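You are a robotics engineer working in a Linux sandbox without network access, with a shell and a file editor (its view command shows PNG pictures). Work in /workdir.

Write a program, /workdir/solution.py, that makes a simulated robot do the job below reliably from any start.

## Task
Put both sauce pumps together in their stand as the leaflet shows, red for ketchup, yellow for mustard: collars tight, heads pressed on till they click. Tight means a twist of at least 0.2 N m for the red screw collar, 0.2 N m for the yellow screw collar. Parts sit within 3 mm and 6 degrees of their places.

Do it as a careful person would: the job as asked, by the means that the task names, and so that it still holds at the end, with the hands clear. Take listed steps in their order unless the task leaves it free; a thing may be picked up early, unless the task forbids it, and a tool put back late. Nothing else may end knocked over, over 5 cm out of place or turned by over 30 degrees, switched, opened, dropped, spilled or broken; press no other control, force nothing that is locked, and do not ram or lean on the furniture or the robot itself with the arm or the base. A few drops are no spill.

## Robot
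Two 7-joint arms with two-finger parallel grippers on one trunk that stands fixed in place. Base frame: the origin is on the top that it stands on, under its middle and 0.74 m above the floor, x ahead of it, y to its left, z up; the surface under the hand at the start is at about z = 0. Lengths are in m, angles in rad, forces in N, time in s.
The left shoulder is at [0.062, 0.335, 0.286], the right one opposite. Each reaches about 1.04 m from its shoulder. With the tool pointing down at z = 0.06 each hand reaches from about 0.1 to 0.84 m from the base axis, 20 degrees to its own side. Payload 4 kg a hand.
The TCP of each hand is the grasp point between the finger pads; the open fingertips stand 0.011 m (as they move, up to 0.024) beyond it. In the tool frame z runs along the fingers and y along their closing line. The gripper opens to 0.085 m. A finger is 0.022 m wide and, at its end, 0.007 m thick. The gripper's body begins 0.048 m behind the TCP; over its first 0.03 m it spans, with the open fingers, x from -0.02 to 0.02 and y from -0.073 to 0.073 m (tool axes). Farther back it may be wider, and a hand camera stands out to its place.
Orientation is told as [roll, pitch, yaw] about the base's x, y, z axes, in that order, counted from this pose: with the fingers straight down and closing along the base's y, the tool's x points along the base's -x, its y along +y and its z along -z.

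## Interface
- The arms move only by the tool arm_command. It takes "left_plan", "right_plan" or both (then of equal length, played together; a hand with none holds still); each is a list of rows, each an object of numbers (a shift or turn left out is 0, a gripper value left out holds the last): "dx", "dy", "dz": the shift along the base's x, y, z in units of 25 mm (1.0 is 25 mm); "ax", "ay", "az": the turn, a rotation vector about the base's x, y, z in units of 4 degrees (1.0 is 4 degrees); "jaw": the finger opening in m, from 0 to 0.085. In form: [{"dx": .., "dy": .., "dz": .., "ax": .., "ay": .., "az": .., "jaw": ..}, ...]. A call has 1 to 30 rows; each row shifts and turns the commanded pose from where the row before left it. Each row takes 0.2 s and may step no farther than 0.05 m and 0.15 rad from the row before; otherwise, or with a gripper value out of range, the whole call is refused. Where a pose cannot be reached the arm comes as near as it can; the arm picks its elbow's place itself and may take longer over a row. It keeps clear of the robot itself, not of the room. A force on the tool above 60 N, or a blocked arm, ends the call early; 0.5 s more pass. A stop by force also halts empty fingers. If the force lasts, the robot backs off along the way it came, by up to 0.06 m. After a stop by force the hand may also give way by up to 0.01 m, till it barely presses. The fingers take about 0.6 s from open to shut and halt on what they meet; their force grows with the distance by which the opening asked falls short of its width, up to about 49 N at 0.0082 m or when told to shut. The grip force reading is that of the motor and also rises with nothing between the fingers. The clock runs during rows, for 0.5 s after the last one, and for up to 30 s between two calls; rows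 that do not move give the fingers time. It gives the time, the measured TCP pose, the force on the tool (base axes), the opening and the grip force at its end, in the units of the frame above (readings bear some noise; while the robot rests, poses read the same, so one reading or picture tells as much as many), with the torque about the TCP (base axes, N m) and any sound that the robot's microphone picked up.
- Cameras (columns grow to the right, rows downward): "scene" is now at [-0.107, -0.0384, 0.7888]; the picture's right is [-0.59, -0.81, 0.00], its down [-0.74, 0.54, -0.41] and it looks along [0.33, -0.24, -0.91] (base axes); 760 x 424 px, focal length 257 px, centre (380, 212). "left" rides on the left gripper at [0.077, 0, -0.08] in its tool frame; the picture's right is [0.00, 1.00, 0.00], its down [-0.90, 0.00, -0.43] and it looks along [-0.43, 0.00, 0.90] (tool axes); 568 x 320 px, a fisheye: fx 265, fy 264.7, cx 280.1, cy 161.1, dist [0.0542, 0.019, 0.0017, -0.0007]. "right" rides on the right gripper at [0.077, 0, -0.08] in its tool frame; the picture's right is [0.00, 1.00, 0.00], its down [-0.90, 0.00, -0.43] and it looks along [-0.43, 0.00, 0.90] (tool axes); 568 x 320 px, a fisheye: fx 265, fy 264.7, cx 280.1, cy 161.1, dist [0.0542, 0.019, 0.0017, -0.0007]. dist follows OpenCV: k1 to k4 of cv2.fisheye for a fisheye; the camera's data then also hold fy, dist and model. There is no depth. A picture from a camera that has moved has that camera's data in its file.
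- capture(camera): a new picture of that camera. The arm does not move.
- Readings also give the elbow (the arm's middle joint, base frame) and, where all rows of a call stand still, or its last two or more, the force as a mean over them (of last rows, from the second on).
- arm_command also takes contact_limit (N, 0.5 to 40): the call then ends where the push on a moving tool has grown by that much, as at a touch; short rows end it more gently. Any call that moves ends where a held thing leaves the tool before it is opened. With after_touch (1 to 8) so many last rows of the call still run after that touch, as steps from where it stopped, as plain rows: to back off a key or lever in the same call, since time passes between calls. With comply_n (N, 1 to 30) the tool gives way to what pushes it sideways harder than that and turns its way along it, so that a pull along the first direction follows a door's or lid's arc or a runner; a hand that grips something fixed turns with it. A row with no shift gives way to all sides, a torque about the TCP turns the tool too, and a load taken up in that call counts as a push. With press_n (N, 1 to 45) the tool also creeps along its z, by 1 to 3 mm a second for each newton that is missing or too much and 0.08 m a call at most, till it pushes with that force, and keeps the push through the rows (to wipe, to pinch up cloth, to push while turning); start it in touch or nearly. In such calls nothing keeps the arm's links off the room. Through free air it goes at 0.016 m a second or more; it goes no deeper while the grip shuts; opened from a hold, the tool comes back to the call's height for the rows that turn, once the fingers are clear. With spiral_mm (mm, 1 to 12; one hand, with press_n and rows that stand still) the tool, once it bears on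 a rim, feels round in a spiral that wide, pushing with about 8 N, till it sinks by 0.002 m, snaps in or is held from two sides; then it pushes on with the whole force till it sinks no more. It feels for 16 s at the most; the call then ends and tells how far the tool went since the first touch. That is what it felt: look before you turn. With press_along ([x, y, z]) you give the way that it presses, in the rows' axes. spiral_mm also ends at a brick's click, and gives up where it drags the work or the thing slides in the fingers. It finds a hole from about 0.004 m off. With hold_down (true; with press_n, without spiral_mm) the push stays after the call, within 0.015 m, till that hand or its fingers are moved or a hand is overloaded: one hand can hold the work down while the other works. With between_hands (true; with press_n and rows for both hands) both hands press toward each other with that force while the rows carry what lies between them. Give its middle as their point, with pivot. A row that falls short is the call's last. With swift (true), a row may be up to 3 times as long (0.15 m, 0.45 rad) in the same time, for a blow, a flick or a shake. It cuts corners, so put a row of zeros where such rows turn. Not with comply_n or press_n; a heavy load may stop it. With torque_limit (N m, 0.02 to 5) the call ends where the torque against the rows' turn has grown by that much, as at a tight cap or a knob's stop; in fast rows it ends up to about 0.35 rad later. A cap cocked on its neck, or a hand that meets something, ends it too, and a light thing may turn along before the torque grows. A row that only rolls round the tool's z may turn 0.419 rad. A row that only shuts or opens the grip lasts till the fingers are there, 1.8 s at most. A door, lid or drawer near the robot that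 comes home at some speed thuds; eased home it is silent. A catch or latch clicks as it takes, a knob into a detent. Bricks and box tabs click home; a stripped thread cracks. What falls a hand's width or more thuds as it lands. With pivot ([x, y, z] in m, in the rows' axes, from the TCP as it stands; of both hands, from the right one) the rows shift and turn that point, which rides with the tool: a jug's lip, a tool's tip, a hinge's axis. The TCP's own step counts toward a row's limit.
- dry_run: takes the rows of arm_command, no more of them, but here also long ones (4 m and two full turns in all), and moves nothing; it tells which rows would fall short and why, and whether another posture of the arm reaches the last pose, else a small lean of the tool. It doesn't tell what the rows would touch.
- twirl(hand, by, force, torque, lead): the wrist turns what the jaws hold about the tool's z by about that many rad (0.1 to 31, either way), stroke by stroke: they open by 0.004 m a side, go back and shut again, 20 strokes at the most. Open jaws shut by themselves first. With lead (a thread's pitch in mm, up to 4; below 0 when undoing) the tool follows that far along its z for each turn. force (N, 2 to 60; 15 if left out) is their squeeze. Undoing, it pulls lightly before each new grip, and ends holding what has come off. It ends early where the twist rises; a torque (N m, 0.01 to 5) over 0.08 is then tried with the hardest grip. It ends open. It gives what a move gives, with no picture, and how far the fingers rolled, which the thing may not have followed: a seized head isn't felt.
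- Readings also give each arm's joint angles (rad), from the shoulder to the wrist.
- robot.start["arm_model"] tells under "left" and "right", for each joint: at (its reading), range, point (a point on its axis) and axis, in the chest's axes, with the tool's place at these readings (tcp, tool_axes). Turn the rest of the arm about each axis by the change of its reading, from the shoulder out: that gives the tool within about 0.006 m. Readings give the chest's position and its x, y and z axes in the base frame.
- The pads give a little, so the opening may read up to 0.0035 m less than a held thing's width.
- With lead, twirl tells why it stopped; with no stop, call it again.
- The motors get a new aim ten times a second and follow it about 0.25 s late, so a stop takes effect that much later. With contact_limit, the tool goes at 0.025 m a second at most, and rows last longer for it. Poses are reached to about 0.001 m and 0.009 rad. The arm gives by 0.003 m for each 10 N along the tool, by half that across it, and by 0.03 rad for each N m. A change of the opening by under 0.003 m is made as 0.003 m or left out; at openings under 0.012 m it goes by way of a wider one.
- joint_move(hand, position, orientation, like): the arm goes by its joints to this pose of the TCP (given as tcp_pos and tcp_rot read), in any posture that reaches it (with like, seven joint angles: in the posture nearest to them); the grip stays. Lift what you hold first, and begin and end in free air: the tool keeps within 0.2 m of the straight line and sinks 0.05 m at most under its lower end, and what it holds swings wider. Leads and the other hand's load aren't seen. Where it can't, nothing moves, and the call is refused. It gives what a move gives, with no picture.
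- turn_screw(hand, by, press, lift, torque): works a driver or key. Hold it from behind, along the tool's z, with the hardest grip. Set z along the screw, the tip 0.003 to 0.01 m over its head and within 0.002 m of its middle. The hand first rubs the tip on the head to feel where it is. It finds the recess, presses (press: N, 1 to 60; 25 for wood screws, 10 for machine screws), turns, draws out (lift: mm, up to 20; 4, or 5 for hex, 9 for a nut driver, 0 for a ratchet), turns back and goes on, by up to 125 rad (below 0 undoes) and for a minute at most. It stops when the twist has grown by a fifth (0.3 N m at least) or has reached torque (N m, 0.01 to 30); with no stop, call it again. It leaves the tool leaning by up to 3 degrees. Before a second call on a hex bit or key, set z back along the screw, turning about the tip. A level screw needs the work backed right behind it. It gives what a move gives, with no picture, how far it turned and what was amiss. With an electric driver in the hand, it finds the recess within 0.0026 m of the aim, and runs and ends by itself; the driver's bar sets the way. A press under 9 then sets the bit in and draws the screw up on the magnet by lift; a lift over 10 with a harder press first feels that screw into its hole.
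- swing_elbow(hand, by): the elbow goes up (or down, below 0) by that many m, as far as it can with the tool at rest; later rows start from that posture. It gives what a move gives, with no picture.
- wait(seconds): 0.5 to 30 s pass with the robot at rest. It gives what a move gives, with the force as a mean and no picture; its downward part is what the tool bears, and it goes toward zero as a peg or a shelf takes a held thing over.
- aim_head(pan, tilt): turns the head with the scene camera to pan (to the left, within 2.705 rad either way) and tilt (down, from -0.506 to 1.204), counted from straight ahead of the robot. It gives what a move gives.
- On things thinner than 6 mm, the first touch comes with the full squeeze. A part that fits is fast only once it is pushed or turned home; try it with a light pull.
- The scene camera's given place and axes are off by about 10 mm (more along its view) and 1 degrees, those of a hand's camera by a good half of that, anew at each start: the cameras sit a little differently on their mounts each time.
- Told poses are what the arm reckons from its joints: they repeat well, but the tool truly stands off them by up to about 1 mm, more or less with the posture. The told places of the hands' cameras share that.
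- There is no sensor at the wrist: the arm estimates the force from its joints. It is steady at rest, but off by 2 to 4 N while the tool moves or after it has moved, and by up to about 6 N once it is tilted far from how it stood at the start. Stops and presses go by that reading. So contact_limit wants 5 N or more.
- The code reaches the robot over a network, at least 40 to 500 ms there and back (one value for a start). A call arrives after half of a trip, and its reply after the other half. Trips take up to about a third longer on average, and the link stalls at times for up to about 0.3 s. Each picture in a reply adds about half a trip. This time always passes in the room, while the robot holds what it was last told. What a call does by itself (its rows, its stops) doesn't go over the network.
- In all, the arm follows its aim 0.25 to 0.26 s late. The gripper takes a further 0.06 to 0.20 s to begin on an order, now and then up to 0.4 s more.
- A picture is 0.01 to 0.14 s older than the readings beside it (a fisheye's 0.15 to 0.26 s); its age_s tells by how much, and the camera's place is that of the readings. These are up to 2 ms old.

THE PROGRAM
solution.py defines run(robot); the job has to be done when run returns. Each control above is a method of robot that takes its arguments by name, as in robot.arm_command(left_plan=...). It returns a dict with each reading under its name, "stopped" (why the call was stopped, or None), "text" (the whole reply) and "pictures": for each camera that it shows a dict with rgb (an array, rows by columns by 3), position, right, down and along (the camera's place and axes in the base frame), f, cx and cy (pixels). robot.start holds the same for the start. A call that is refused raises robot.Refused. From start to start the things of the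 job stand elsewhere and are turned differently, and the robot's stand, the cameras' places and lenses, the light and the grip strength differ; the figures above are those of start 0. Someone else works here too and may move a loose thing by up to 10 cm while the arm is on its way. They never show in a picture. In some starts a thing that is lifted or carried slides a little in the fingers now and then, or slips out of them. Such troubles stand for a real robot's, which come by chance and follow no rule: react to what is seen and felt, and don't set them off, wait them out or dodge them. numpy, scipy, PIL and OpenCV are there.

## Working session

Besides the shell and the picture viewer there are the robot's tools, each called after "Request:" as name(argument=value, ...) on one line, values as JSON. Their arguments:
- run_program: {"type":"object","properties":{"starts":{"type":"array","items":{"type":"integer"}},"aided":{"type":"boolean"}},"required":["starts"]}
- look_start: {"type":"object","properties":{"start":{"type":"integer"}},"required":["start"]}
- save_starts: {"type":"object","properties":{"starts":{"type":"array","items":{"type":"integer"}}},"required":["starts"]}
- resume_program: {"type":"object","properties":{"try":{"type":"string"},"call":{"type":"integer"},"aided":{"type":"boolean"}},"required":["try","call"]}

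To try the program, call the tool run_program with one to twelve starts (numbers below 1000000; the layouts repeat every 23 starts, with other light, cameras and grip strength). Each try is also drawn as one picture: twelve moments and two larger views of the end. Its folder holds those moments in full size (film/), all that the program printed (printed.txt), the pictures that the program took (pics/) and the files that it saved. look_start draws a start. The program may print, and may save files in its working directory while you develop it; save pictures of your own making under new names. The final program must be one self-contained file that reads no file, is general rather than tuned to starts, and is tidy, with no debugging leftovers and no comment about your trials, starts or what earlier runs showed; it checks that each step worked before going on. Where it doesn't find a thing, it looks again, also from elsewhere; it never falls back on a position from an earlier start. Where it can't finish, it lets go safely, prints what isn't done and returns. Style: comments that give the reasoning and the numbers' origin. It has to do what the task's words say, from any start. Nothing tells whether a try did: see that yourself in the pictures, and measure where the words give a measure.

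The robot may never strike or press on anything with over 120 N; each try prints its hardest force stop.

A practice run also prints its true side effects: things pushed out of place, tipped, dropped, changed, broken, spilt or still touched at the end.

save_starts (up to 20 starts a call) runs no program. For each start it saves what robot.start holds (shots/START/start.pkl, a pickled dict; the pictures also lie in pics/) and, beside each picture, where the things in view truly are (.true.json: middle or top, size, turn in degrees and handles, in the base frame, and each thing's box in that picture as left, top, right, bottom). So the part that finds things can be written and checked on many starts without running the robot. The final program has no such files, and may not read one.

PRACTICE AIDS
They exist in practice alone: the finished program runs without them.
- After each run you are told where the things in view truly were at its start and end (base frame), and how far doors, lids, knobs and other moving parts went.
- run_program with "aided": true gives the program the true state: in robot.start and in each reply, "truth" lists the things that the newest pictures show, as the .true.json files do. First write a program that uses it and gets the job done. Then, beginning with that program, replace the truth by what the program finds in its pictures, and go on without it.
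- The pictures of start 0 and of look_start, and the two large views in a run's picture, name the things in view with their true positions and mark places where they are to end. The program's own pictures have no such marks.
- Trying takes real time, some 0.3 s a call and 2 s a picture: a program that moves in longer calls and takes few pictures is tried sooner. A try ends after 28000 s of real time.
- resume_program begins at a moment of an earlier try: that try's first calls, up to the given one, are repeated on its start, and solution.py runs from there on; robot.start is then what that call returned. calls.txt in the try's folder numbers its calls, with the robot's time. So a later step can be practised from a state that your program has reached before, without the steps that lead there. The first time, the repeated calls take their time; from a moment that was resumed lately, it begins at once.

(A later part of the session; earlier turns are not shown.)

```bash
cd /workdir && ls runs/023_start169 | head -50 && cat runs/023_start169/log.txt | cut -c1-220 | head -120
```

```text
calls.txt
film
film.png
log.txt
pics
printed.txt
solution.py
v000.pkl
v001.pkl
v002.pkl
v003.pkl
v004.pkl
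v005.pkl
v006.pkl
v007.pkl
v008.pkl
v009.pkl
v010.pkl
v011.pkl
v012.pkl
v013.pkl
v014.pkl
v015.pkl
v016.pkl
v017.pkl
v018.pkl
v019.pkl
v020.pkl
v021.pkl
v022.pkl
v023.pkl
v024.pkl
v025.pkl
v026.pkl
v027.pkl
v028.pkl
v029.pkl
v030.pkl
v031.pkl
v032.pkl
v033.pkl
v034.pkl
v035.pkl
v036.pkl
v037.pkl
v038.pkl
v039.pkl
v040.pkl
v041.pkl
v042.pkl
96s #55 v15 gather 20 wanted; lost
190s #85 v23 survey stand [550.2 149.5 -0.1][-0.1 -0.0 180.0] mounts [-5.3 3.3 3.0][0.3 0.0 -0.0] [-1.4 0.1 0.6][0.1 -0.6 0.2] lost
198s #86 v23 ===== red jar cpu 81
198s #86 v23  take jar left [997 104 50] lean 60 cost 10 grip 16 open 78
213s #91 v24   review jar True 0.97/30 moved [-1.8 0.2 -0.0] 
218s #94 v25   review jar True 0.87/147 moved [1.2 -0.3 0.0] 
226s #98 v26   review jar True 0.83/41 moved [-1.8 -2.2 0.0] 
234s #104 v27   load 0.85/41 moved [-0.8 -0.5 0.2] [-0.2 -0.3 -0.1] 
234s #104 v27  taken, gap [58.3]
234s #104 v27  leave jar at jar [240 -40 0] lean 60 drop 0
247s #110 v28   load 0.93/41 moved [-0.9 0.0 0.4] [-0.1 -0.5 0.1] 
247s #110 v28   host jar 0.43/39 moved [0.0 0.0 0.0] 0.0 
250s #113 v29   load 0.95/41 moved [-0.3 0.1 -0.1] [-0.0 0.1 -0.1] 
250s #113 v29   host jar 0.63/41 moved [0.0 0.0 0.0] 0.0 
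254s #115 v29   lower True from [0.0 -0.5 5.2][0.2 -0.0 0.0] M[0.17 -0.25 0.38] to [1.1 0.9 1.6] F [1.8 -1.0 8.2]
260s #118 v29  take jar left [240 -40 50] lean 0 cost 0 grip 0 open 78
277s #125 v30   review jar True 0.93/227 moved [2.3 -0.2 -0.0] 
281s #128 v31   review jar True 0.82/247 moved [0.8 0.7 -0.0] 
286s #132 v32   review jar True 0.76/221 moved [-0.0 0.1 0.0] 
296s #138 v32     arm_command {} STOP stopped in row 7 (left hand): the held thing left the tool HEARD thud [-0.1 -0.6 -0.4]
296s #138 v32 TROUBLE the jar slipped out of the fingers
297s #139 v32 ===== red jar cpu 88
314s #151 v36 gather 1 wanted; lost jar
346s #166 v40 gather 1 wanted; lost jar
346s #166 v40  take jar right [54 188 50] lean 30 cost 7 grip 24 open 22
381s #169 v41   review jar True 0.81/195 moved [0.4 0.8 0.0] 
385s #172 v42   review jar True 0.88/192 moved [0.5 0.5 -0.0] 
390s #176 v43   review jar True 0.87/174 moved [-0.1 -0.2 -0.0] 
398s #182 v44   load 0.90/122 moved [0.1 -0.1 0.5] [0.5 -0.2 0.0] 
398s #182 v44  taken, gap [2.8]
398s #182 v44  leave jar at stand [602 149 6] lean 30 drop 0
413s #185 v44 TROUBLE joint_move was refused: it found no way there; nothing moved
413s #185 v44     refused right from [0.784 0.438 -0.463 1.403 -0.562 0.412 2.246] to [0.841 0.695 -0.313 1.011 -1.557 -0.446 2.157] other [-0.070 -0.192 0.712 1.674 0.223 1.101 1.365]
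416s #187 v44 TROUBLE joint_move was refused: it found no way there; nothing moved
416s #187 v44     refused right from [0.810 0.565 -0.386 1.208 -1.007 -0.010 2.147] to [0.841 0.695 -0.313 1.011 -1.557 -0.446 2.157] other [-0.070 -0.192 0.712 1.674 0.223 1.101 1.365]
429s #193 v45   load 0.83/177 moved [-0.2 0.6 0.0] [-0.0 0.2 -0.1] 
429s #193 v45   host stand 0.75/82 moved [-0.2 0.6 0.0] -0.2 
432s #196 v46   load 0.88/170 moved [0.1 -0.3 0.2] [0.2 -0.1 -0.0] 
432s #196 v46   host stand 0.72/87 moved [-0.4 0.9 0.0] -360.0 
448s #204 v46   tip_in True to [0.3 0.3 0.0] [0.1 -0.0 0.1] F [0.0 -1.0 0.6] M [0.25 0.13 0.34]
463s #213 v48   inspect jar [-1.3 -0.9 -0.3][0.2 0.2 -0.3] 
466s #214 v48 ===== yellow jar cpu 177
538s #255 v60 TROUBLE the right arm reaches none of the poses
551s #264 v63 gather 1 wanted; lost | jar [209 45 38] 88
551s #264 v63 TROUBLE no hand can move the jar
551s #264 v63 ===== yellow jar cpu 202
602s #277 v67 gather 1 wanted; lost | jar [442 -81 50] 0
602s #277 v67  take jar right [442 -81 50] lean 0 cost 3 grip 17 open 22
612s #280 v68   review jar False 0.03/115 moved [0.0 0.0 0.0] 
612s #280 v68 TROUBLE the jar is not where it was
612s #280 v68 ===== yellow jar cpu 208
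653s #298 v72 gather 1 wanted; lost jar
694s #314 v76 gather 1 wanted; lost jar
785s #364 v92 gather 1 wanted; lost | jar [204 46 38] 101
785s #364 v92 TROUBLE no hand can move the jar
785s #364 v92 ===== yellow jar cpu 247
828s #378 v96 gather 1 wanted; lost | jar [206 45 36] 95
828s #378 v96 TROUBLE no hand can move the jar
847s #379 v96 ===== yellow jar cpu 265
868s #391 v100 gather 1 wanted; lost | jar [204 45 39] 102
868s #391 v100 TROUBLE no hand can move the jar
868s #391 v100 ===== yellow jar cpu 278
898s #403 v104 gather 1 wanted; lost jar
936s #420 v108 gather 1 wanted; lost | jar [205 46 38] 100
936s #420 v108 TROUBLE no hand can move the jar
952s #421 v108 ===== yellow jar cpu 299
970s #433 v112 gather 1 wanted; lost jar
1006s #448 v116 gather 1 wanted; lost | jar [204 46 37] 99
1006s #448 v116 TROUBLE no hand can move the jar
1006s #448 v116 ===== yellow jar cpu 318
1042s #460 v120 gather 1 wanted; lost jar
1078s #475 v124 gather 1 wanted; lost jar
1163s #525 v140 gather 1 wanted; lost | jar [205 45 36] 98
1163s #525 v140 TROUBLE no hand can move the jar
1163s #525 v140 ===== red lid cpu 349
1203s #539 v144 gather 1 wanted; lost | jar [205 46 38] 100
1203s #539 v144  take red lid left [847 201 13] lean 30 cost 3 grip 7 open 56
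1234s #547 v145   review red lid True 0.97/184 moved [-0.9 0.0 -0.1] 
1238s #550 v146   review red lid True 0.95/190 moved [-0.7 0.1 0.0] 
1243s #554 v147   review red lid True 0.92/160 moved [0.2 -0.2 0.0] 
1251s #560 v148   load 0.89/148 moved [0.1 0.0 -0.2] [0.2 -0.0 -0.0] 
1251s #560 v148  taken, gap [34.4]
1251s #560 v148  leave red lid at jar [603 150 100] lean 30 drop 0
1260s #565 v149   load 0.84/149 moved [0.2 -0.2 -0.1] [0.0 -0.1 -0.1] 
1260s #565 v149   host jar 0.35/10 moved [0.5 -0.2 -0.1] 0.0 
1263s #568 v150   load 0.85/154 moved [0.1 0.1 -0.0] [-0.1 -0.1 -0.0] 
1263s #568 v150   host jar 0.44/8 moved [0.3 0.1 -0.1] -0.0 
1278s #579 v150    push 20 F[-1.2 -3.1 2.1] M[0.37 0.17 0.08] moved [0.4 -0.2 -2.3] F [-5.7 -1.0 19.0]
1278s #579 v150   tip_in True to [0.3 0.3 -0.2] [-0.0 -0.0 -0.1] F [-5.7 -1.0 19.0] M [0.51 0.76 -0.08]
1292s #588 v152   inspect red lid [-0.2 -0.5 -0.1][1.1 0.3 179.7] 
1293s #589 v152 ===== red barrel cpu 364
1293s #589 v152  take barrel left [588 21 57] lean 0 cost 0 grip 0 open 54
1299s #592 v153   review barrel True 0.82/61 moved [0.1 -0.2 -0.0] 
1303s #595 v154   review barrel True 0.89/95 moved [-0.2 0.3 -0.0] 
1308s #599 v155   review barrel True 0.86/95 moved [0.5 0.2 -0.0] 
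1318s #607 v156   load 0.78/88 moved [-0.0 -0.5 0.1] [0.4 -0.4 0.0] 
1318s #607 v156  taken, gap [34.1]
1318s #607 v156  leave barrel at red lid [604 151 14] lean 0 drop 7
1323s #611 v157   load 0.84/89 moved [-0.1 -0.3 0.0] [0.2 0.1 0.0] 
1323s #611 v157   host red lid 0.88/166 moved [0.2 -0.7 0.0] 0.0 
1326s #614 v158   load 0.85/88 moved [0.0 -0.1 0.0] [0.0 0.1 0.0] 
1326s #614 v158   host red lid 0.85/166 moved [0.2 -0.6 0.0] -0.0 
1337s #617 v158   lower True from [-0.2 -0.1 109.3][-0.2 0.1 -0.0] M[0.24 -0.05 0.22] to [-0.2 0.2 -1.9] F [-0.9 -2.0 2.6]
1351s #626 v160   inspect barrel [0.0 0.4 0.8][0.6 -0.4 39.8] 
1352s #627 v160 ===== red ball cpu 367
1352s #627 v160  take ball left [741 103 27] lean 15 cost 1 grip 4 open 32
1360s #630 v161   review ball True 0.69/12 moved [-0.2 -0.3 -0.0] 
1363s #633 v162   review ball True 0.74/20 moved [-0.5 0.4 -0.0] 
1369s #637 v163   review ball True 0.75/20 moved [0.1 0.2 0.0] 
1376s #643 v164   load 0.82/12 moved [0.0 0.0 0.0] [0.0 0.0 0.0] 
1376s #643 v164  taken, gap [12.1]
1376s #643 v164  leave ball at barrel [604 151 67] lean 15 drop 60
1382s #647 v165   load 0.76/12 moved [0.0 0.0 0.0] [0.0 0.0 0.0] 
1382s #647 v165   host barrel 0.71/24 moved [-0.2 -0.9 -0.2] -0.1 
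1385s #650 v166   load 0.82/12 moved [0.0 0.0 0.0] [0.0 0.0 0.0] 
1385s #650 v166   host barrel 0.70/18 moved [-0.4 -0.9 -0.1] -0.2 
1388s #652 v166   lower True from [-0.0 0.1 5.4][-0.1 -0.1 0.1] M[0.17 -0.07 0.25] to [-0.2 -0.3 -0.8] F [-0.9 -1.7 0.1]
1397s #659 v167   host barrel 0.98/56 moved [-0.2 -0.6 -0.1] -0.1 
1397s #659 v167   in bore ball
1399s #660 v167 ===== red spring cpu 371
```

```bash
cd /workdir && cat runs/023_start171/log.txt | cut -c1-220 | head -90; cat src/00_head.py
```

```text
75s #53 v15 gather 20 wanted; lost spring
178s #93 v27 gather 1 wanted; lost | spring [345 -110 20] 0
178s #93 v27 survey stand [494.7 -70.9 -0.1][-0.1 0.0 135.0] mounts [2.7 5.1 -4.4][-0.3 0.8 -0.6] [0.0 0.2 -9.7][-0.2 -0.7 -0.2] lost
178s #93 v27 ===== red jar cpu 95
178s #93 v27  take barrel right [493 -75 62] lean 0 cost 0 grip 0 open 54
193s #98 v28   review barrel True 0.65/55 moved [-0.0 0.2 0.0] 
197s #101 v29   review barrel True 0.87/94 moved [0.8 0.0 -0.0] 
201s #105 v30   review barrel True 0.89/96 moved [-0.1 0.3 -0.0] 
208s #111 v31   load 0.76/87 moved [-0.1 0.1 0.0] [0.2 -0.3 -0.0] 
208s #111 v31  taken, gap [33.9]
208s #111 v31  leave barrel at board [593 -212 10] lean 0 drop 0
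214s #115 v32   load 0.68/88 moved [-0.7 -0.2 0.1] [0.1 -0.6 -0.0] 
214s #115 v32   host board 0.89/115 moved [-0.0 0.0 -0.2] -0.3 
216s #118 v33   load 0.69/87 moved [0.0 0.0 0.0] [0.1 0.1 0.0] 
216s #118 v33   host board 0.89/106 moved [-0.0 0.2 -0.2] -0.2 
225s #122 v33   lower True from [0.4 0.5 34.8][-0.2 0.1 0.2] M[-0.07 -0.02 0.12] to [0.5 0.0 -0.1] F [-0.7 0.4 4.0]
229s #125 v33  take red plunger right [573 -92 39] lean 45 cost 13 grip 13 open 20
240s #130 v34   review red plunger True 0.78/28 moved [0.1 -0.0 0.1] 
244s #133 v35   review red plunger True 0.87/51 moved [-0.2 -0.5 0.0] 
248s #137 v36   review red plunger True 0.73/56 moved [-0.3 -0.1 0.0] 
255s #143 v37   load 0.70/30 moved [0.1 -0.0 -0.0] [0.1 -0.1 1.1] 
255s #143 v37  taken, gap [10.8]
255s #143 v37  leave red plunger at plunger [580 20 0] lean 45 drop 0
260s #147 v38   load 0.83/29 moved [0.1 -0.1 0.0] [0.0 -0.0 0.1] 
260s #147 v38   host plunger 0.00/11 moved [0.0 0.0 0.0] 0.0 
262s #150 v39   load 0.75/30 moved [-0.3 0.2 -0.0] [-0.0 -0.1 -0.1] 
262s #150 v39   host plunger 0.00/5 moved [0.0 0.0 0.0] 0.0 
265s #152 v39   lower True from [0.5 -0.1 5.3][-0.1 -0.0 -0.0] M[-0.09 0.28 0.47] to [-0.5 -0.2 -0.4] F [-0.5 -2.2 3.8]
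269s #155 v39  take jar right [780 -167 50] lean 15 cost 1 grip 2 open 78
283s #160 v40   review jar True 0.76/215 moved [-0.7 0.2 -0.1] 
286s #163 v41   review jar True 0.79/224 moved [-0.1 -0.5 -0.0] 
291s #167 v42   review jar True 0.62/181 moved [-0.3 -0.3 -0.0] 
296s #171 v42     arm_command {} STOP stopped in row 7 (right hand): the held thing left the tool HEARD thud [-0.9 -0.1 1.2]
296s #171 v42 TROUBLE the jar slipped out of the fingers
297s #172 v42     arm_command {} STOP None HEARD thud [-0.8 -0.5 0.9]
297s #172 v42 ===== red jar cpu 106
319s #184 v46 gather 1 wanted; lost | jar [828 -262 29] 90
319s #184 v46  take jar right [137 -72 50] lean 0 cost 1 grip 0 open 78
332s #188 v47   review jar True 0.87/238 moved [0.6 0.5 -0.1] 
336s #191 v48   review jar True 0.85/258 moved [-0.6 -0.1 -0.0] 
340s #195 v49   review jar True 0.75/222 moved [-0.2 -0.4 -0.0] 
347s #201 v50   load 0.72/197 moved [-0.0 0.4 0.1] [0.0 -0.1 -0.1] 
347s #201 v50  taken, gap [57.9]
347s #201 v50  leave jar at stand [531 -108 6] lean 0 drop 0
354s #205 v51   load 0.75/198 moved [0.1 -0.1 0.2] [0.0 -0.0 0.1] 
354s #205 v51   host stand 0.83/239 moved [0.1 0.4 0.0] 0.0 
356s #208 v52   load 0.78/186 moved [0.3 -0.0 0.1] [0.0 0.2 -0.0] 
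356s #208 v52   host stand 0.87/261 moved [-0.0 0.3 -0.0] -0.0 
370s #216 v52   tip_in True to [0.4 -0.0 -0.1] [0.1 -0.0 -0.0] F [-0.9 0.2 1.8] M [-0.04 -0.09 0.13]
379s #225 v54   inspect jar [-0.1 0.4 -1.4][-0.4 0.5 -179.7] 
381s #226 v54 ===== yellow jar cpu 115
381s #226 v54 TROUBLE no hand can move the jar
381s #226 v54 ===== yellow jar cpu 116
398s #238 v58 gather 1 wanted; lost | jar [829 -262 29] 90
398s #238 v58 TROUBLE no hand can move the jar
405s #239 v58 ===== yellow jar cpu 123
421s #251 v62 gather 1 wanted; lost | jar [828 -262 29] 90
421s #251 v62 TROUBLE no hand can move the jar
428s #252 v62 ===== yellow jar cpu 129
446s #264 v66 gather 1 wanted; lost | jar [829 -262 29] 90
446s #264 v66 TROUBLE no hand can move the jar
454s #265 v66 ===== yellow jar cpu 136
474s #277 v70 gather 1 wanted; lost | jar [829 -262 29] 90
474s #277 v70 TROUBLE no hand can move the jar
481s #278 v70 ===== yellow jar cpu 143
500s #291 v74 gather 1 wanted; lost | jar [829 -262 29] 90
500s #291 v74  take jar left [829 -262 29] lean 60 cost 12 grip 25 open 22
518s #296 v75   review barrel False 0.07/100 moved [0.0 0.0 0.0] 
518s #296 v75   review jar True 0.54/163 moved [0.6 0.7 0.0] 
518s #296 v75 TROUBLE the barrel is not where it was
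520s #297 v75 ===== yellow jar cpu 150
547s #311 v79 gather 1 wanted; lost | barrel [822 -470 13] 86
547s #311 v79  take jar left [829 -261 29] lean 60 cost 14 grip 25 open 22
563s #316 v80   review jar True 0.55/162 moved [0.4 -1.4 0.0] 
567s #319 v81   review jar True 0.57/214 moved [-1.2 1.3 -0.0] 
574s #324 v82   review jar False 0.09/213 moved [0.0 0.0 0.0] 
574s #324 v82 TROUBLE the jar is not where it was
579s #325 v82 ===== yellow jar cpu 156
605s #340 v86 gather 1 wanted; lost | jar [836 -271 29] 90
605s #340 v86 TROUBLE no hand can move the jar
612s #341 v86 ===== red lid cpu 162
627s #353 v90 gather 1 wanted; lost | jar [836 -271 29] 90
627s #353 v90  take red lid right [916 -386 13] lean 30 cost 3 grip 7 open 56
640s #356 v91   review red lid True 0.92/180 moved [-1.8 1.7 -0.1] 
643s #359 v92   review red lid True 0.93/180 moved [-0.3 -0.2 0.0] 
647s #363 v93   review red lid True 0.93/171 moved [0.2 -0.1 -0.0] 
657s #371 v94   load 0.91/166 moved [-0.0 0.1 -0.1] [-0.1 0.0 0.1] 
657s #371 v94  taken, gap [35.7]
657s #371 v94  leave red lid at jar [531 -108 100] lean 30 drop 0
667s #376 v95   load 0.85/166 moved [-0.9 0.4 0.0] [0.6 -0.1 -3.8] 
"""Assemble two sauce pumps in their stand."""
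import contextlib
import copy
import functools
import itertools

import cv2
import numpy as np
from scipy import ndimage
from scipy.spatial import Delaunay, cKDTree
from scipy.spatial.distance import cdist
from scipy.spatial.transform import Rotation

MM = 1e-3
DEG = np.pi / 180
EX, EY, EZ = np.eye(3)
TOOL_DOWN = np.diag([-1.0, 1.0, -1.0])  # the tool's axes at roll = pitch = yaw = 0
HANDS = ("left", "right")


# ---------------------------------------------------------------- small maths

def unit(v):
    v = np.asarray(v, float)
    return v / (np.linalg.norm(v, axis=-1, keepdims=True) + 1e-12)


def turn(vector):
    return Rotation.from_rotvec(vector).as_matrix()


def turn_vector(matrix):
    return Rotation.from_matrix(matrix).as_rotvec()


def turn_onto(a, b):
    """The smallest rotation that takes direction a to direction b."""
    axis = np.cross(a, b)
    if np.linalg.norm(axis) < 1e-9:
        axis = np.cross(a, [0.6, 0.8, 0.0] if abs(a[2]) > 0.5 else EZ)
    return turn(unit(axis) * np.arccos(np.clip(unit(a) @ unit(b), -1, 1)))


def roll_pitch_yaw(R):
    """Angles about the base's x, y and z; the roll makes up for whatever yaw is taken at a right-angled pitch."""
    yaw = np.arctan2(R[1, 0], R[0, 0])
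    R = turn(-yaw * EZ) @ R
    return [float(np.arctan2(-R[1, 2], R[1, 1])), float(np.arctan2(-R[2, 0], R[0, 0])), float(yaw)]


def orthonormal(matrix):
    u, _, vt = np.linalg.svd(matrix)
    return u @ vt


class Pose:
    """A rigid placement: origin p and axes (the columns of R)."""

    def __init__(self, p=(0, 0, 0), R=None):
        self.p = np.array(p, float)
        self.R = np.eye(3) if R is None else np.array(R, float)

    @staticmethod
    def flat(x, y, z=0.0, yaw=0.0):
        return Pose((x, y, z), turn(EZ * yaw))

    def __call__(self, points):
        return np.asarray(points, float) @ self.R.T + self.p

    def __matmul__(self, other):
        return Pose(self(other.p), self.R @ other.R)

    def local(self, points):
        return (np.asarray(points, float) - self.p) @ self.R

    def inverse(self):
        return Pose(-self.p @ self.R, self.R.T)

    def shifted(self, by):
        return Pose(self.p + by, self.R)

    def turned(self, vector, about=None):
        about = self.p if about is None else about
        R = turn(vector)
        return Pose(about + R @ (self.p - about), R @ self.R)

    def towards(self, other, share):
        R = turn(share * turn_vector(other.R @ self.R.T)) @ self.R
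        return Pose(self.p + share * (other.p - self.p), R)

    def apart(self, other):
        """Distance and angle to another pose."""
        return np.linalg.norm(other.p - self.p), np.linalg.norm(turn_vector(other.R @ self.R.T))

    @property
    def axis(self):
        return self.R[:, 2]

    @property
    def tilt(self):
        return np.arccos(np.clip(self.R[2, 2], -1, 1))

    @property
    def lies(self):
        return abs(self.R[2, 2]) < 0.5

    @property
    def yaw(self):
        return np.arctan2(self.R[1, 0] - self.R[0, 1], self.R[0, 0] + self.R[1, 1])
```

View /workdir/runs/023_start169/film.png

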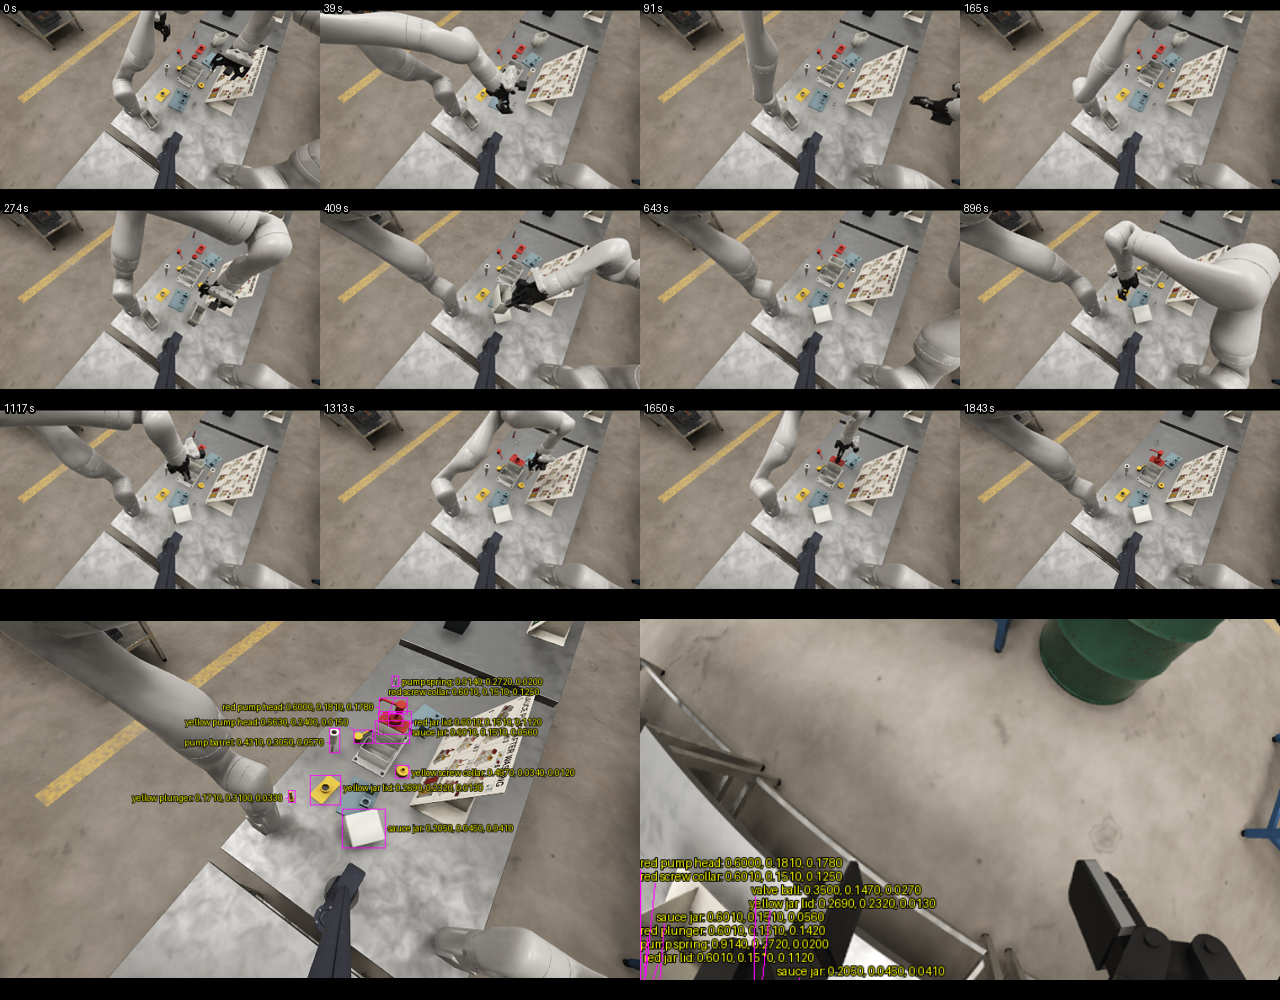

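View /workdir/runs/023_start171/film.png

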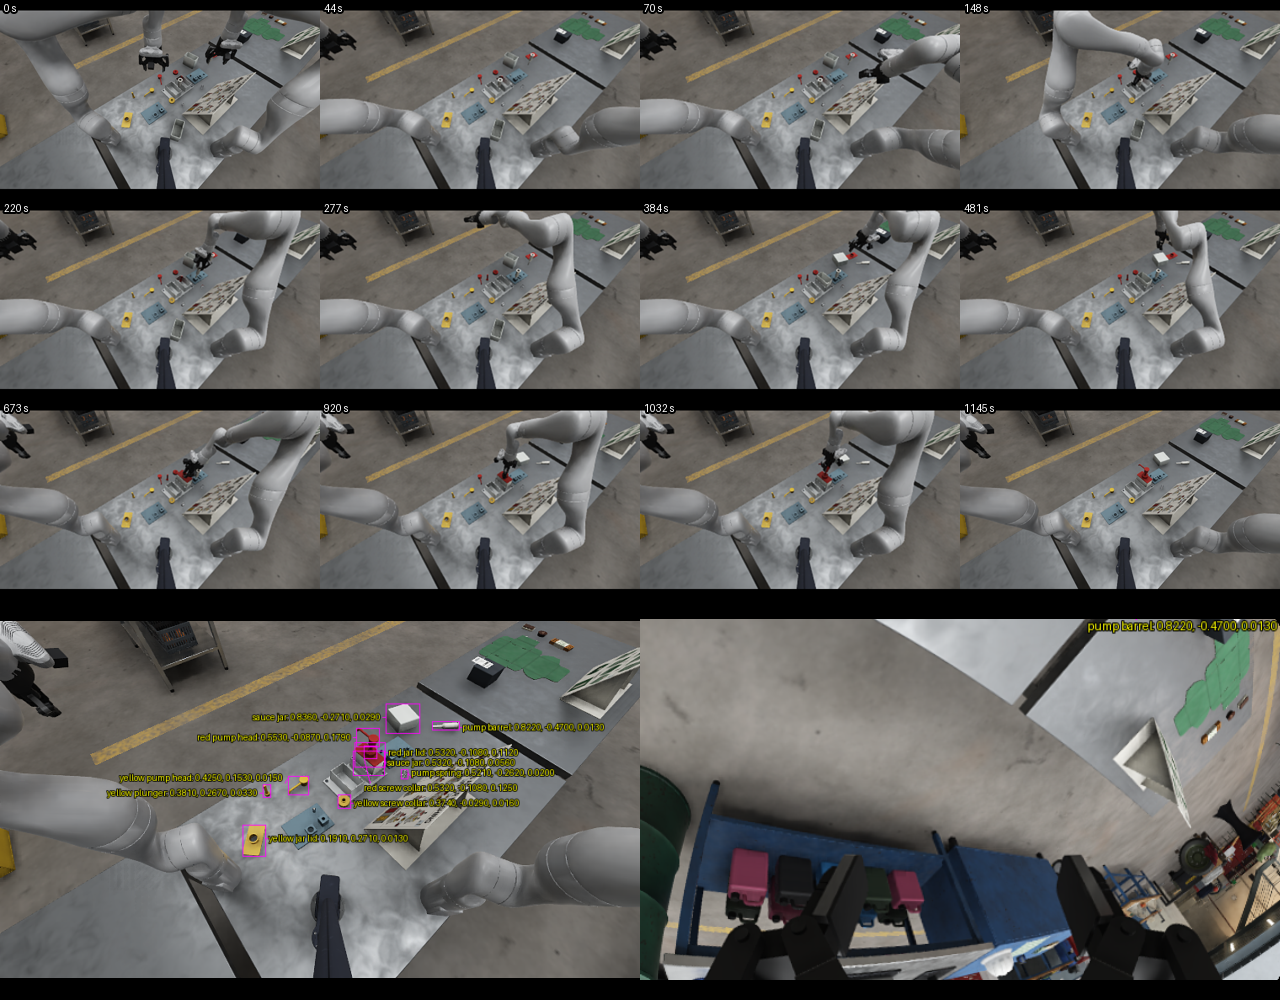

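```bash
cd /workdir && cat src/10_solids.py src/30_things.py src/35_parts.py src/40_arm.py
```

```text
# ---------------------------------------------------------------- solids

SLABS = np.transpose([EX, EY, EZ, EX + EY, EX - EY])  # the normals of a bevelled box's pairs of faces


class Solid:
    """A prism along its z with half widths a, b and corner radius r; a = b = r is a cylinder.

    `hole` is a solid cut out of it. `rims` names the outlines that show as edges in a
    picture: t(op), b(ottom), s(ides), or o for the outline of a sphere.
    """

    def __init__(self, a, b, r, z0, z1, at=None, hole=None, rims="tbs"):
        self.a, self.b, self.r, self.z0, self.z1 = a, b, r, z0, z1
        self.at, self.hole, self.rims = at or Pose(), hole, rims
        self.round = r >= max(a, b)

    def _distance(self, q):
        dx, dy = np.abs(q[..., 0]) - self.a + self.r, np.abs(q[..., 1]) - self.b + self.r
        side = np.hypot(dx.clip(0), dy.clip(0)) + np.maximum(dx, dy).clip(None, 0) - self.r
        dz = np.maximum(self.z0 - q[..., 2], q[..., 2] - self.z1)
        return np.hypot(side.clip(0), dz.clip(0)) + np.maximum(side, dz).clip(None, 0)

    def distance(self, points):
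        """Signed distance to the material; an open hole is taken to run on beyond its mouth."""
        q = self.at.local(points)
        d = self._distance(q)
        if self.hole:
            h = self.hole
            bore = Solid(h.a, h.b, h.r, h.z0 - (h.z0 <= self.z0), h.z1 + (h.z1 >= self.z1))
            inside = -bore._distance(q)
            d = np.where((d > 0) & (inside > 0), np.hypot(d, inside), np.maximum(d, inside))
        return d

    def _span(self, q, d):
        """Where the rays q + t d enter and leave the prism. Rounded corners count as bevelled."""
        bevel = self.a + self.b - self.r * (not self.round)
        start, way = q @ SLABS, d @ SLABS + 1e-12
        t0 = (np.array([-self.a, -self.b, self.z0, -bevel, -bevel]) - start) / way
        t1 = (np.array([self.a, self.b, self.z1, bevel, bevel]) - start) / way
        enter, leave = np.minimum(t0, t1).max(-1), np.maximum(t0, t1).min(-1)
        if self.round:
            dd = d[..., 0] ** 2 + d[..., 1] ** 2 + 1e-18
            mid = -(q[..., 0] * d[..., 0] + q[..., 1] * d[..., 1]) / dd
            half = np.sqrt((mid ** 2 - (q[..., 0] ** 2 + q[..., 1] ** 2 - self.a ** 2) / dd).clip(0))
            enter, leave = np.maximum(enter, mid - half), np.minimum(leave, mid + half)
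        return enter, leave

    def crossed(self, points, eye):
        """The length of material on the way from each point to the eye."""
        q = self.at.local(points)
        d = self.at.local(eye) - q
        far = np.linalg.norm(d, axis=-1)
        d = d / far[..., None]
        enter, leave = self._span(q, d)
        enter, leave = enter.clip(0), np.minimum(leave, far)
        length = (leave - enter).clip(0) * (self.rims != "o")
        if self.hole:
            h0, h1 = self.hole._span(q, d)
            length = length - (np.minimum(leave, h1) - np.maximum(enter, h0)).clip(0)
        return length

    @functools.lru_cache(maxsize=None)
    def outline(self, step):
        """Points round the cross-section, about `step` apart, and their outward normals, both at z = 0."""
        points, normals = [], []
        a, b = self.a - self.r, self.b - self.r
        for k, (sx, sy) in enumerate(((1, 1), (-1, 1), (-1, -1), (1, -1))):
            n = max(int(1.57 * self.r / step + 0.5), 3 * self.round)
            angle = (k + (np.arange(n) + 0.5) / max(n, 1)) * np.pi / 2
            arc = np.outer(np.cos(angle), EX) + np.outer(np.sin(angle), EY)
            points.append([sx * a, sy * b, 0] + self.r * arc)
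            normals.append(arc)
            n = int(2 * (b if k % 2 else a) / step + 0.37)
            normal, half = (sx * EX, b * EY) if k % 2 else (sy * EY, a * EX)
            points.append(normal * [self.a, self.b, 0] + np.outer((2 * np.arange(n) + 1) / max(n, 1) - 1, half))
            normals.append(np.tile(normal, (n, 1)))
        return np.vstack(points), np.vstack(normals)

    def skin(self, step):
        """Points spread over the outer wall."""
        heights = np.linspace(self.z0, self.z1, int((self.z1 - self.z0) / step) + 2)
        return self.at(np.vstack([self.outline(step)[0] + z * EZ for z in heights]))

    def edges(self, eye, step, is_hole=False):
        """What shows as an edge from the eye: points, tangents, outward normals and whether an end face lies inside."""
        eye = self.at.local(eye)
        ring, normal = self.outline(step)
        around, normal = np.cross(EZ, normal), -normal if is_hole else normal
        found = [(np.zeros((0, 3)), EZ, EZ, False)]
        if "o" in self.rims:
            middle = EZ * (self.z0 + self.z1) / 2
            face = turn_onto(EZ, unit(eye - middle)).T
            found.append((middle + ring @ face, around @ face, normal @ face, False))
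        if "t" in self.rims:
            found.append((ring + self.z1 * EZ, around, normal, eye[2] > self.z1))
        if "b" in self.rims:
            found.append((ring + self.z0 * EZ, around, normal, False))
        if "s" in self.rims:
            n = int((self.z1 - self.z0) / step + 0.37)
            line = np.outer(self.z0 + (self.z1 - self.z0) * (np.arange(n) + 0.5) / max(n, 1), EZ)
            found += [(foot + line, EZ, outward, False) for foot, outward in self._side_lines(eye * [1, 1, 0])]
        found = [(p, np.broadcast_to(t, p.shape), np.broadcast_to(n, p.shape), np.full(len(p), lit))
                 for p, t, n, lit in found]
        if self.hole:
            found.append(self.hole.edges(eye, step, True))
        points, tangents, normals, lit = map(np.concatenate, zip(*found))
        return self.at(points), tangents @ self.at.R.T, normals @ self.at.R.T, lit

    def _side_lines(self, eye):
        """The upright edges: sharp corners, or where the line of sight grazes a rounded one."""
        for sign in np.array([[1, 1, 0], [-1, 1, 0], [-1, -1, 0], [1, -1, 0]]):
            centre = sign * [self.a - self.r, self.b - self.r, 0]
            away = eye - centre
            if self.r == 0:
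                yield centre, unit(sign)
            elif np.linalg.norm(away) > self.r:
                for side in (-1, 1):
                    angle = np.arctan2(away[1], away[0]) + side * np.arccos(self.r / np.linalg.norm(away))
                    normal = np.array([np.cos(angle), np.sin(angle), 0])
                    if (normal * sign)[:2].min() > 0:
                        yield centre + self.r * normal, normal


def box(w, d, z0, z1, r=0.0, x=0.0, y=0.0, **more):
    """A box of width w and depth d, all in mm."""
    return Solid(w / 2 * MM, d / 2 * MM, r * MM, z0 * MM, z1 * MM, Pose((x * MM, y * MM, 0)), **more)


def cylinder(diameter, z0, z1, **more):
    return box(diameter, diameter, z0, z1, diameter / 2, **more)


def rod(diameter, start, end):
    way = np.subtract(end, start)
    solid = cylinder(diameter, 0, np.linalg.norm(way), rims="s")
    solid.at = Pose(np.multiply(start, MM), turn_onto(EZ, unit(way)))
    return solid



# ---------------------------------------------------------------- the things of the job

class Kind:
    """A shape. `symmetry` is how often it repeats in a turn about its z (0: it is round).

    `ups` are the directions in it that point up in its other stable poses; `marks` are coloured patches.
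    """

    def __init__(self, name, solids, symmetry=1, ups=(), marks=()):
        self.name, self.solids, self.symmetry, self.marks = name, solids, symmetry, marks
        self.skin = np.vstack([solid.skin(max(0.006, (solid.a + solid.b) / 8)) for solid in solids])
        self.core = np.array([solid.at((solid.z0 + solid.z1) / 2 * EZ) for solid in solids])
        self.middle = (self.skin.min(0) + self.skin.max(0)) / 2
        self.radius = np.linalg.norm(self.skin - self.middle, axis=1).max() + 0.005
        self.height = self.skin[:, 2].max()
        self.rests = [Pose(-(R @ self.middle) * [1, 1, 0] - (self.skin @ R[2]).min() * EZ, R)
                      for up in (EZ, *ups) for R in [turn_onto(unit(up), EZ)]]


class Thing:
    def __init__(self, kind, pose=None, colour=None):
        self.kind, self.pose, self.colour = kind, pose or Pose(), colour

    def __str__(self):
        return f"{self.colour} {self.kind.name}" if self.colour in SAUCES else self.kind.name

    def at(self, pose):
        return Thing(self.kind, pose, self.colour)

    @property
    def middle(self):
        return self.pose(self.kind.middle)

    @property
    def marks(self):
        return [mark.at(self.pose @ mark.pose) for mark in self.kind.marks]

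    @property
    def skin(self):
        return self.pose(self.kind.skin)

    @property
    def balls(self):
        return np.insert(self.skin, 3, 0.0, axis=1)

    def distance(self, points):
        q = self.pose.local(points)
        return np.min([solid.distance(q) for solid in self.kind.solids], 0)

    def crossed(self, points, eye):
        q, eye = self.pose.local(points), self.pose.local(eye)
        return sum(solid.crossed(q, eye) for solid in self.kind.solids)


def clearance(balls, things, floor=0.0, enough=0.06):
    """For each set of spheres (..., sphere, 4) the room to the counter and to the things, up to `enough`."""
    centres, radii = balls[..., :3], balls[..., 3]
    room = np.minimum(centres[..., 2] - radii - floor, enough)
    low, high = centres.reshape(-1, 3).min(0), centres.reshape(-1, 3).max(0)
    for thing in things:
        middle, reach = thing.middle, thing.kind.radius + enough
        if np.linalg.norm(middle - middle.clip(low, high)) < reach + radii.max():
            near = ((centres - middle) ** 2).sum(-1) < (reach + radii) ** 2
            room[near] = np.minimum(room[near], thing.distance(centres[near]) - radii[near])
    return room.min(-1)


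def placed(balls, pose):
    """Spheres given in a frame that has this pose."""
    return np.column_stack([pose(balls[:, :3]), balls[:, 3]])


def carried(balls, p, R):
    """Spheres given in a moving frame, for each of its positions p and axes R."""
    centres = balls[:, :3] @ R.transpose(0, 2, 1) + p[:, None]
    return np.dstack([centres, np.tile(balls[:, 3], (len(p), 1))])


SAUCES = ("red", "yellow")

# The mast of the head camera stands at the origin and leans back.
MAST = Thing(Kind("mast", [cylinder(125, 0, 120), box(260, 80, 0, 900, x=-80)]))


def patch(colour, x, width, low, high, frame):
    """A coloured rectangle on the -y face of this frame; in mm."""
    return Thing(Kind("patch", [box(width, high - low, 0, 0.1, x=x, y=(low + high) / 2, rims="t")]),
                 frame @ Pose(R=turn(90 * DEG * EX)), colour)


# The shapes, in mm, as measured in close pictures. A part's frame has its foot at the origin and z up.
# The stand's x runs along the row of bays; its labels face -y, the red one on the bay at -x.
BAY_X = {"red": -52, "yellow": 52}
STAND = Kind("stand", [box(228, 138, 0, 6, rims="t"),
                       *(box(66, 118, 6, 60.3, x=x, hole=box(60.4, 112.4, 6, 60.3, rims="t")) for x in BAY_X.values()),
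                       *(cylinder(10, 8.4, 8.6, x=x, y=y, rims="b") for x in (-103, 103) for y in (-58, 58))],
             marks=[patch(colour, x, 60, 13, 51, Pose((0, -0.0595, 0))) for colour, x in BAY_X.items()])
JAR = Kind("jar", [box(58, 110, 0, 100, 6, hole=box(53, 105, 2, 100, 4, rims="tb"))], 2, [EX, EY])
LID = Kind("lid", [box(52, 104, 0, 6, 4, hole=box(47, 99, 0, 6, rims=""), rims="b"),
                   box(58, 110, 6, 10, 5, hole=cylinder(28, 6, 10, rims="b"), rims="tb"),
                   cylinder(34, 10, 25, hole=cylinder(28, 10, 25, rims="t"), rims="ts")], 2, [-EZ])
BARREL = Kind("barrel", [cylinder(10, 0, 46, rims="bs"), cylinder(18, 44, 51, rims=""),
                         cylinder(26, 51, 110, hole=cylinder(20, 66, 110, rims=""), rims="s"),
                         cylinder(34, 110, 113, hole=cylinder(20, 110, 113, rims="t"), rims="t")], 0, [(0, 1, 0.07)])
BALL = Kind("ball", [cylinder(12, 0, 12, rims="o")], 0)
SPRING = Kind("spring", [cylinder(18, 0, 40)], 0, [EY])
PLUNGER = Kind("plunger", [cylinder(19, 1, 11), cylinder(10, 0, 66, rims="ts")], 0, [(0, 1, -0.07)])
COLLAR = Kind("collar", [cylinder(45, 0, 18, hole=cylinder(37, 0, 16, rims="b")),
                         cylinder(19, 18, 24, hole=cylinder(11.4, 18, 24, rims="t"), rims="t")], 0, [EY, -EZ])
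HEAD = Kind("head", [cylinder(26, 0, 25, hole=cylinder(11, 0, 12, rims="b"), rims="bs"), cylinder(35, 25, 30, rims="t"),
                     rod(7, (0, -13, 19), (0, -69, 19)), rod(7, (0, -69, 19), (0, -76, 6))],
            1, [(1, 0.14, 0.17), (-1, 0.14, 0.17), -EZ])  # on its side it rests on foot, cap and spout
PUMP = Kind("pump", [box(58, 110, 0, 104), cylinder(45, 104, 170)])  # the room that one takes before its head is on
# The two drying boards are mirror images: a socket for the barrel, one for the plunger, a peg, and the ball's tee.
BOARDS = [Kind("board", [box(160, 110, 0, 10, rims="t"),
                         box(28, 28, 10, 40, x=50 * side, y=25, hole=cylinder(10.4, 10, 40, rims="t")),
                         box(32, 32, 10, 22, x=-5 * side, y=25, hole=cylinder(20, 10, 22, rims="t")),
                         cylinder(11, 10, 25, x=-55 * side, y=25),
                         cylinder(10, 10, 22, x=50 * side, y=-30, rims="")]) for side in (1, -1)]
TEE, SOCKET = (50, -30, 21), (50, 25, 40)  # where the ball's foot rests, and the mouth of the barrel's socket
SHEET = box(420, 4, 0, 303)
SHEET.at = Pose((0, -0.0945, 0.002), turn(-30 * DEG * EX))
LEAFLET = Kind("leaflet", [SHEET, box(420, 193, 0, 4, rims=""), box(340, 100, 4, 140, y=40, rims="")],
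               marks=[patch(colour, x, 29, 18, 71, SHEET.at @ Pose((0, -0.0025, 0)))
                      for colour, x in (("red", 101), ("yellow", 149.5))])  # the two lids in its view from above


def on_boards(spot, things):
    """The boards among the things, each with this spot of it."""
    return [(thing, np.multiply(spot, (1 if thing.kind is BOARDS[0] else -1, 1, 1)))
            for thing in things if thing.kind in BOARDS]


# ---------------------------------------------------------------- the arm's kinematics and bulk

OPEN = 0.085
CAMERA = Pose((0.077, 0, -0.08), orthonormal(np.transpose([[0, 1, 0], [-0.9, 0, -0.43], [-0.43, 0, 0.9]])))
UPPER_ARM_AND_FOREARM = 0.735  # shoulder to wrist, from the arm model
WRIST_TO_TCP = 0.31
LIMIT_MARGIN = 0.15  # nearer a joint limit the robot swings its elbow to escape it


def fingertip(gap):
    """How far the tips stand beyond the TCP. The fingers ride on 57.5 mm links: 11 mm open, 24 mm shut."""
    return 0.0112 + np.sqrt(0.0575 ** 2 - (gap / 2 - 0.0057) ** 2) - 0.044


@functools.lru_cache(maxsize=None)
def gripper_balls(gap_mm):
    """The gripper with its cameras as spheres: rows of x, y, z, radius in the tool frame."""
    y, tip = gap_mm / 2, fingertip(gap_mm * MM) / MM
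    knuckle, driver = (y + 25, tip - 52), (52 + 0.12 * gap_mm, -70 - 0.2 * gap_mm)
    links = [((-7, 0, 7), (y + 4, tip - 4), (y + 4, tip - 35), 4),  # pad
             ((-4, 4), (y + 9, tip - 11), (y + 10, tip - 35), 5),  # its backing
             ((-6, 6), (y + 10, tip - 45), knuckle, 9),
             ((-5, 5), knuckle, driver, 10),
             ((-12, 12), (y + 11, tip - 52), (15, -82), 8)]
    balls = [(x, side * along[0], along[1], radius)
             for xs, a, b, radius in links for x in xs for side in (-1, 1)
             for along in np.linspace(a, b, int(np.hypot(*np.subtract(a, b)) / radius / 1.3) + 2)]
    balls += [(0, side * 18, -73, 26) for side in (-1, 1)]  # palm
    balls += [(0, 0, z, 41) for z in (-105, -130, -160, -190)]
    balls += [(85, 0, -97, 30), (55, 0, -115, 25)]  # the hand camera and its bracket
    balls += [(55, y, -165, 26) for y in (-28, 0, 28)]  # the wrist's own camera housing
    return np.array(balls) * MM


def gripper(gap):
    return gripper_balls(round(min(gap, OPEN) / MM))


class Arm:
    """Kinematics from the model that the robot tells at the start. All calls take batches of postures."""

    def __init__(self, start, name):
        model = start["arm_model"][name]
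        chest = Pose(start["chest position"], orthonormal(np.transpose(start["chest axes"])))
        self.zero = np.array(model["at"])
        self.low, self.high = np.transpose(model["range"]) + [[LIMIT_MARGIN], [-LIMIT_MARGIN]]
        self.points, self.axes = chest(model["point"]), unit(model["axis"]) @ chest.R.T
        self.tool = chest @ Pose(model["tcp"], orthonormal(np.transpose(model["tool_axes"])))
        self.shoulder = np.append(self.points[0, :2], self.points[1, 2])
        # Random postures, looked up by where they put the wrist and the tool, seed the solver.
        library = np.random.default_rng(0).uniform(self.low, self.high, (120000, 7))
        p, R, joints, _ = self.forward(library)
        usable = (joints[:, 3, 2] > joints[:, [1, 5], 2].mean(1)) & (R[:, 2, 2] < 0.4) & (p[:, 2] < 0.6)
        self.library = library[usable]
        self.index = cKDTree(self._key(p[usable], R[usable]))

    @staticmethod
    def _key(p, R):
        return np.hstack([p - WRIST_TO_TCP * R[:, :, 2], 0.25 * R[:, :, 2], 0.08 * R[:, :, 0]])

    def forward(self, q):
        """The TCP's position and axes, and a point on each joint with the joint's axis."""
        q = np.atleast_2d(q) - self.zero
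        R, shift = np.tile(np.eye(3), (len(q), 1, 1)), np.zeros((len(q), 3))
        points, axes = np.empty((2, len(q), 7, 3))
        for i, (point, axis) in enumerate(zip(self.points, self.axes)):
            points[:, i], axes[:, i] = R @ point + shift, R @ axis
            cross, angle = np.cross(np.eye(3), axis), q[:, i, None, None]
            R = R @ (np.eye(3) + np.sin(angle) * cross + (1 - np.cos(angle)) * (cross @ cross))
            shift = points[:, i] - R @ point
        return R @ self.tool.p + shift, R @ self.tool.R, points, axes

    def pose(self, q):
        p, R, _, _ = self.forward(q)
        return Pose(p[0], R[0])

    def link_balls(self, q):
        """Spheres along the links from the shoulder to the gripper, as (postures, spheres, 4)."""
        _, _, joints, _ = self.forward(q)
        centres = [joints[:, a] + share * (joints[:, b] - joints[:, a])
                   for a, b, n in ((1, 3, 9), (3, 5, 7), (5, 6, 4)) for share in np.arange(n) / n]
        radii = np.repeat([0.065, 0.055, 0.05], [10, 7, 3])  # the joints' housings bulge sideways
        return np.dstack([np.stack(centres, 1), np.tile(radii, (len(joints), 1))])

    def solve(self, p, R, q, rounds, near=None):
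        """Damped least squares. With `near`, the spare freedom lifts the elbow and stays near that posture."""
        for k in range(rounds + 1):
            p1, R1, points, axes = self.forward(q)
            error = np.hstack([p - p1, 0.3 * turn_vector(R @ R1.transpose(0, 2, 1))])
            if k == rounds:
                return q, np.linalg.norm(error, axis=1)
            jacobian = np.dstack([np.cross(axes, p1[:, None] - points), 0.3 * axes])
            inverse = jacobian @ np.linalg.inv(jacobian.transpose(0, 2, 1) @ jacobian + 1e-4 * np.eye(6))
            step = (inverse @ error[..., None])[..., 0]
            if near is not None and k < rounds - 5:
                wish = 0.1 * (near - q).clip(-1, 1)
                wish[:, :3] += 4 * np.cross(axes[:, :3], points[:, 3:4] - points[:, :3])[..., 2]
                wish += 2 * ((self.low + 0.25 - q).clip(0) - (q - self.high + 0.25).clip(0))
                step += wish - (inverse @ (jacobian.transpose(0, 2, 1) @ wish[..., None]))[..., 0]
            step *= np.minimum(1, 0.4 / np.abs(step).max(1).clip(1e-9))[:, None]
            q = (q + step).clip(self.low, self.high)

    def spans(self, pose):
        """A quick test that rules out poses beyond the arm's length."""
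        return np.linalg.norm(pose.p - WRIST_TO_TCP * pose.axis - self.shoulder) < UPPER_ARM_AND_FOREARM - 0.003

    def postures(self, poses, near, seeds=10):
        """For each pose its postures as (cost, joint angles), the best first."""
        if not poses:
            return []
        p, R = np.array([pose.p for pose in poses]), np.array([pose.R for pose in poses])
        q = self.library[self.index.query(self._key(p, R), seeds)[1]]
        q[:, 0] = near
        q, error = self.solve(p.repeat(seeds, 0), R.repeat(seeds, 0), q.reshape(-1, 7), 24, near)
        _, _, joints, _ = self.forward(q)
        # The cost is about the seconds of travel, with more for a low elbow and for cramped joints.
        reach = unit(joints[:, 5] - self.shoulder)
        elbow = joints[:, 3] - self.shoulder
        sideways = 1 - unit(elbow - reach * (elbow * reach).sum(1)[:, None])[:, 2]
        cramped = (0.2 - np.minimum(q - self.low, self.high - q)).clip(0).sum(1)
        cost = 2 * np.abs(q - near).max(1) + 0.5 * np.abs(q - near).sum(1) + 6 * sideways + 20 * cramped
        cost[error > 3e-4] = np.inf
        found = []
        for costs, angles in zip(cost.reshape(-1, seeds), q.reshape(-1, seeds, 7)):
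            found.append([])
            for i in np.argsort(costs)[:np.isfinite(costs).sum()]:
                if all(np.abs(angles[i] - other).max() > 0.3 for _, other in found[-1]):
                    found[-1].append((costs[i], angles[i]))
        return found

    def follow(self, q, poses):
        """The postures that straight rows through these poses lead to; None where they would fall short."""
        path = [q]
        for pose in poses:
            start = self.pose(path[-1])
            n = int(np.dot(start.apart(pose), (1 / 0.02, 1 / 0.1))) + 1
            for between in (start.towards(pose, (k + 1) / n) for k in range(n)):
                q, error = self.solve(between.p[None], between.R[None], path[-1][None], 3)
                if error[0] > 1e-3 or np.abs(q[0] - path[-1]).max() > 0.35:
                    return None
                path.append(q[0])
```

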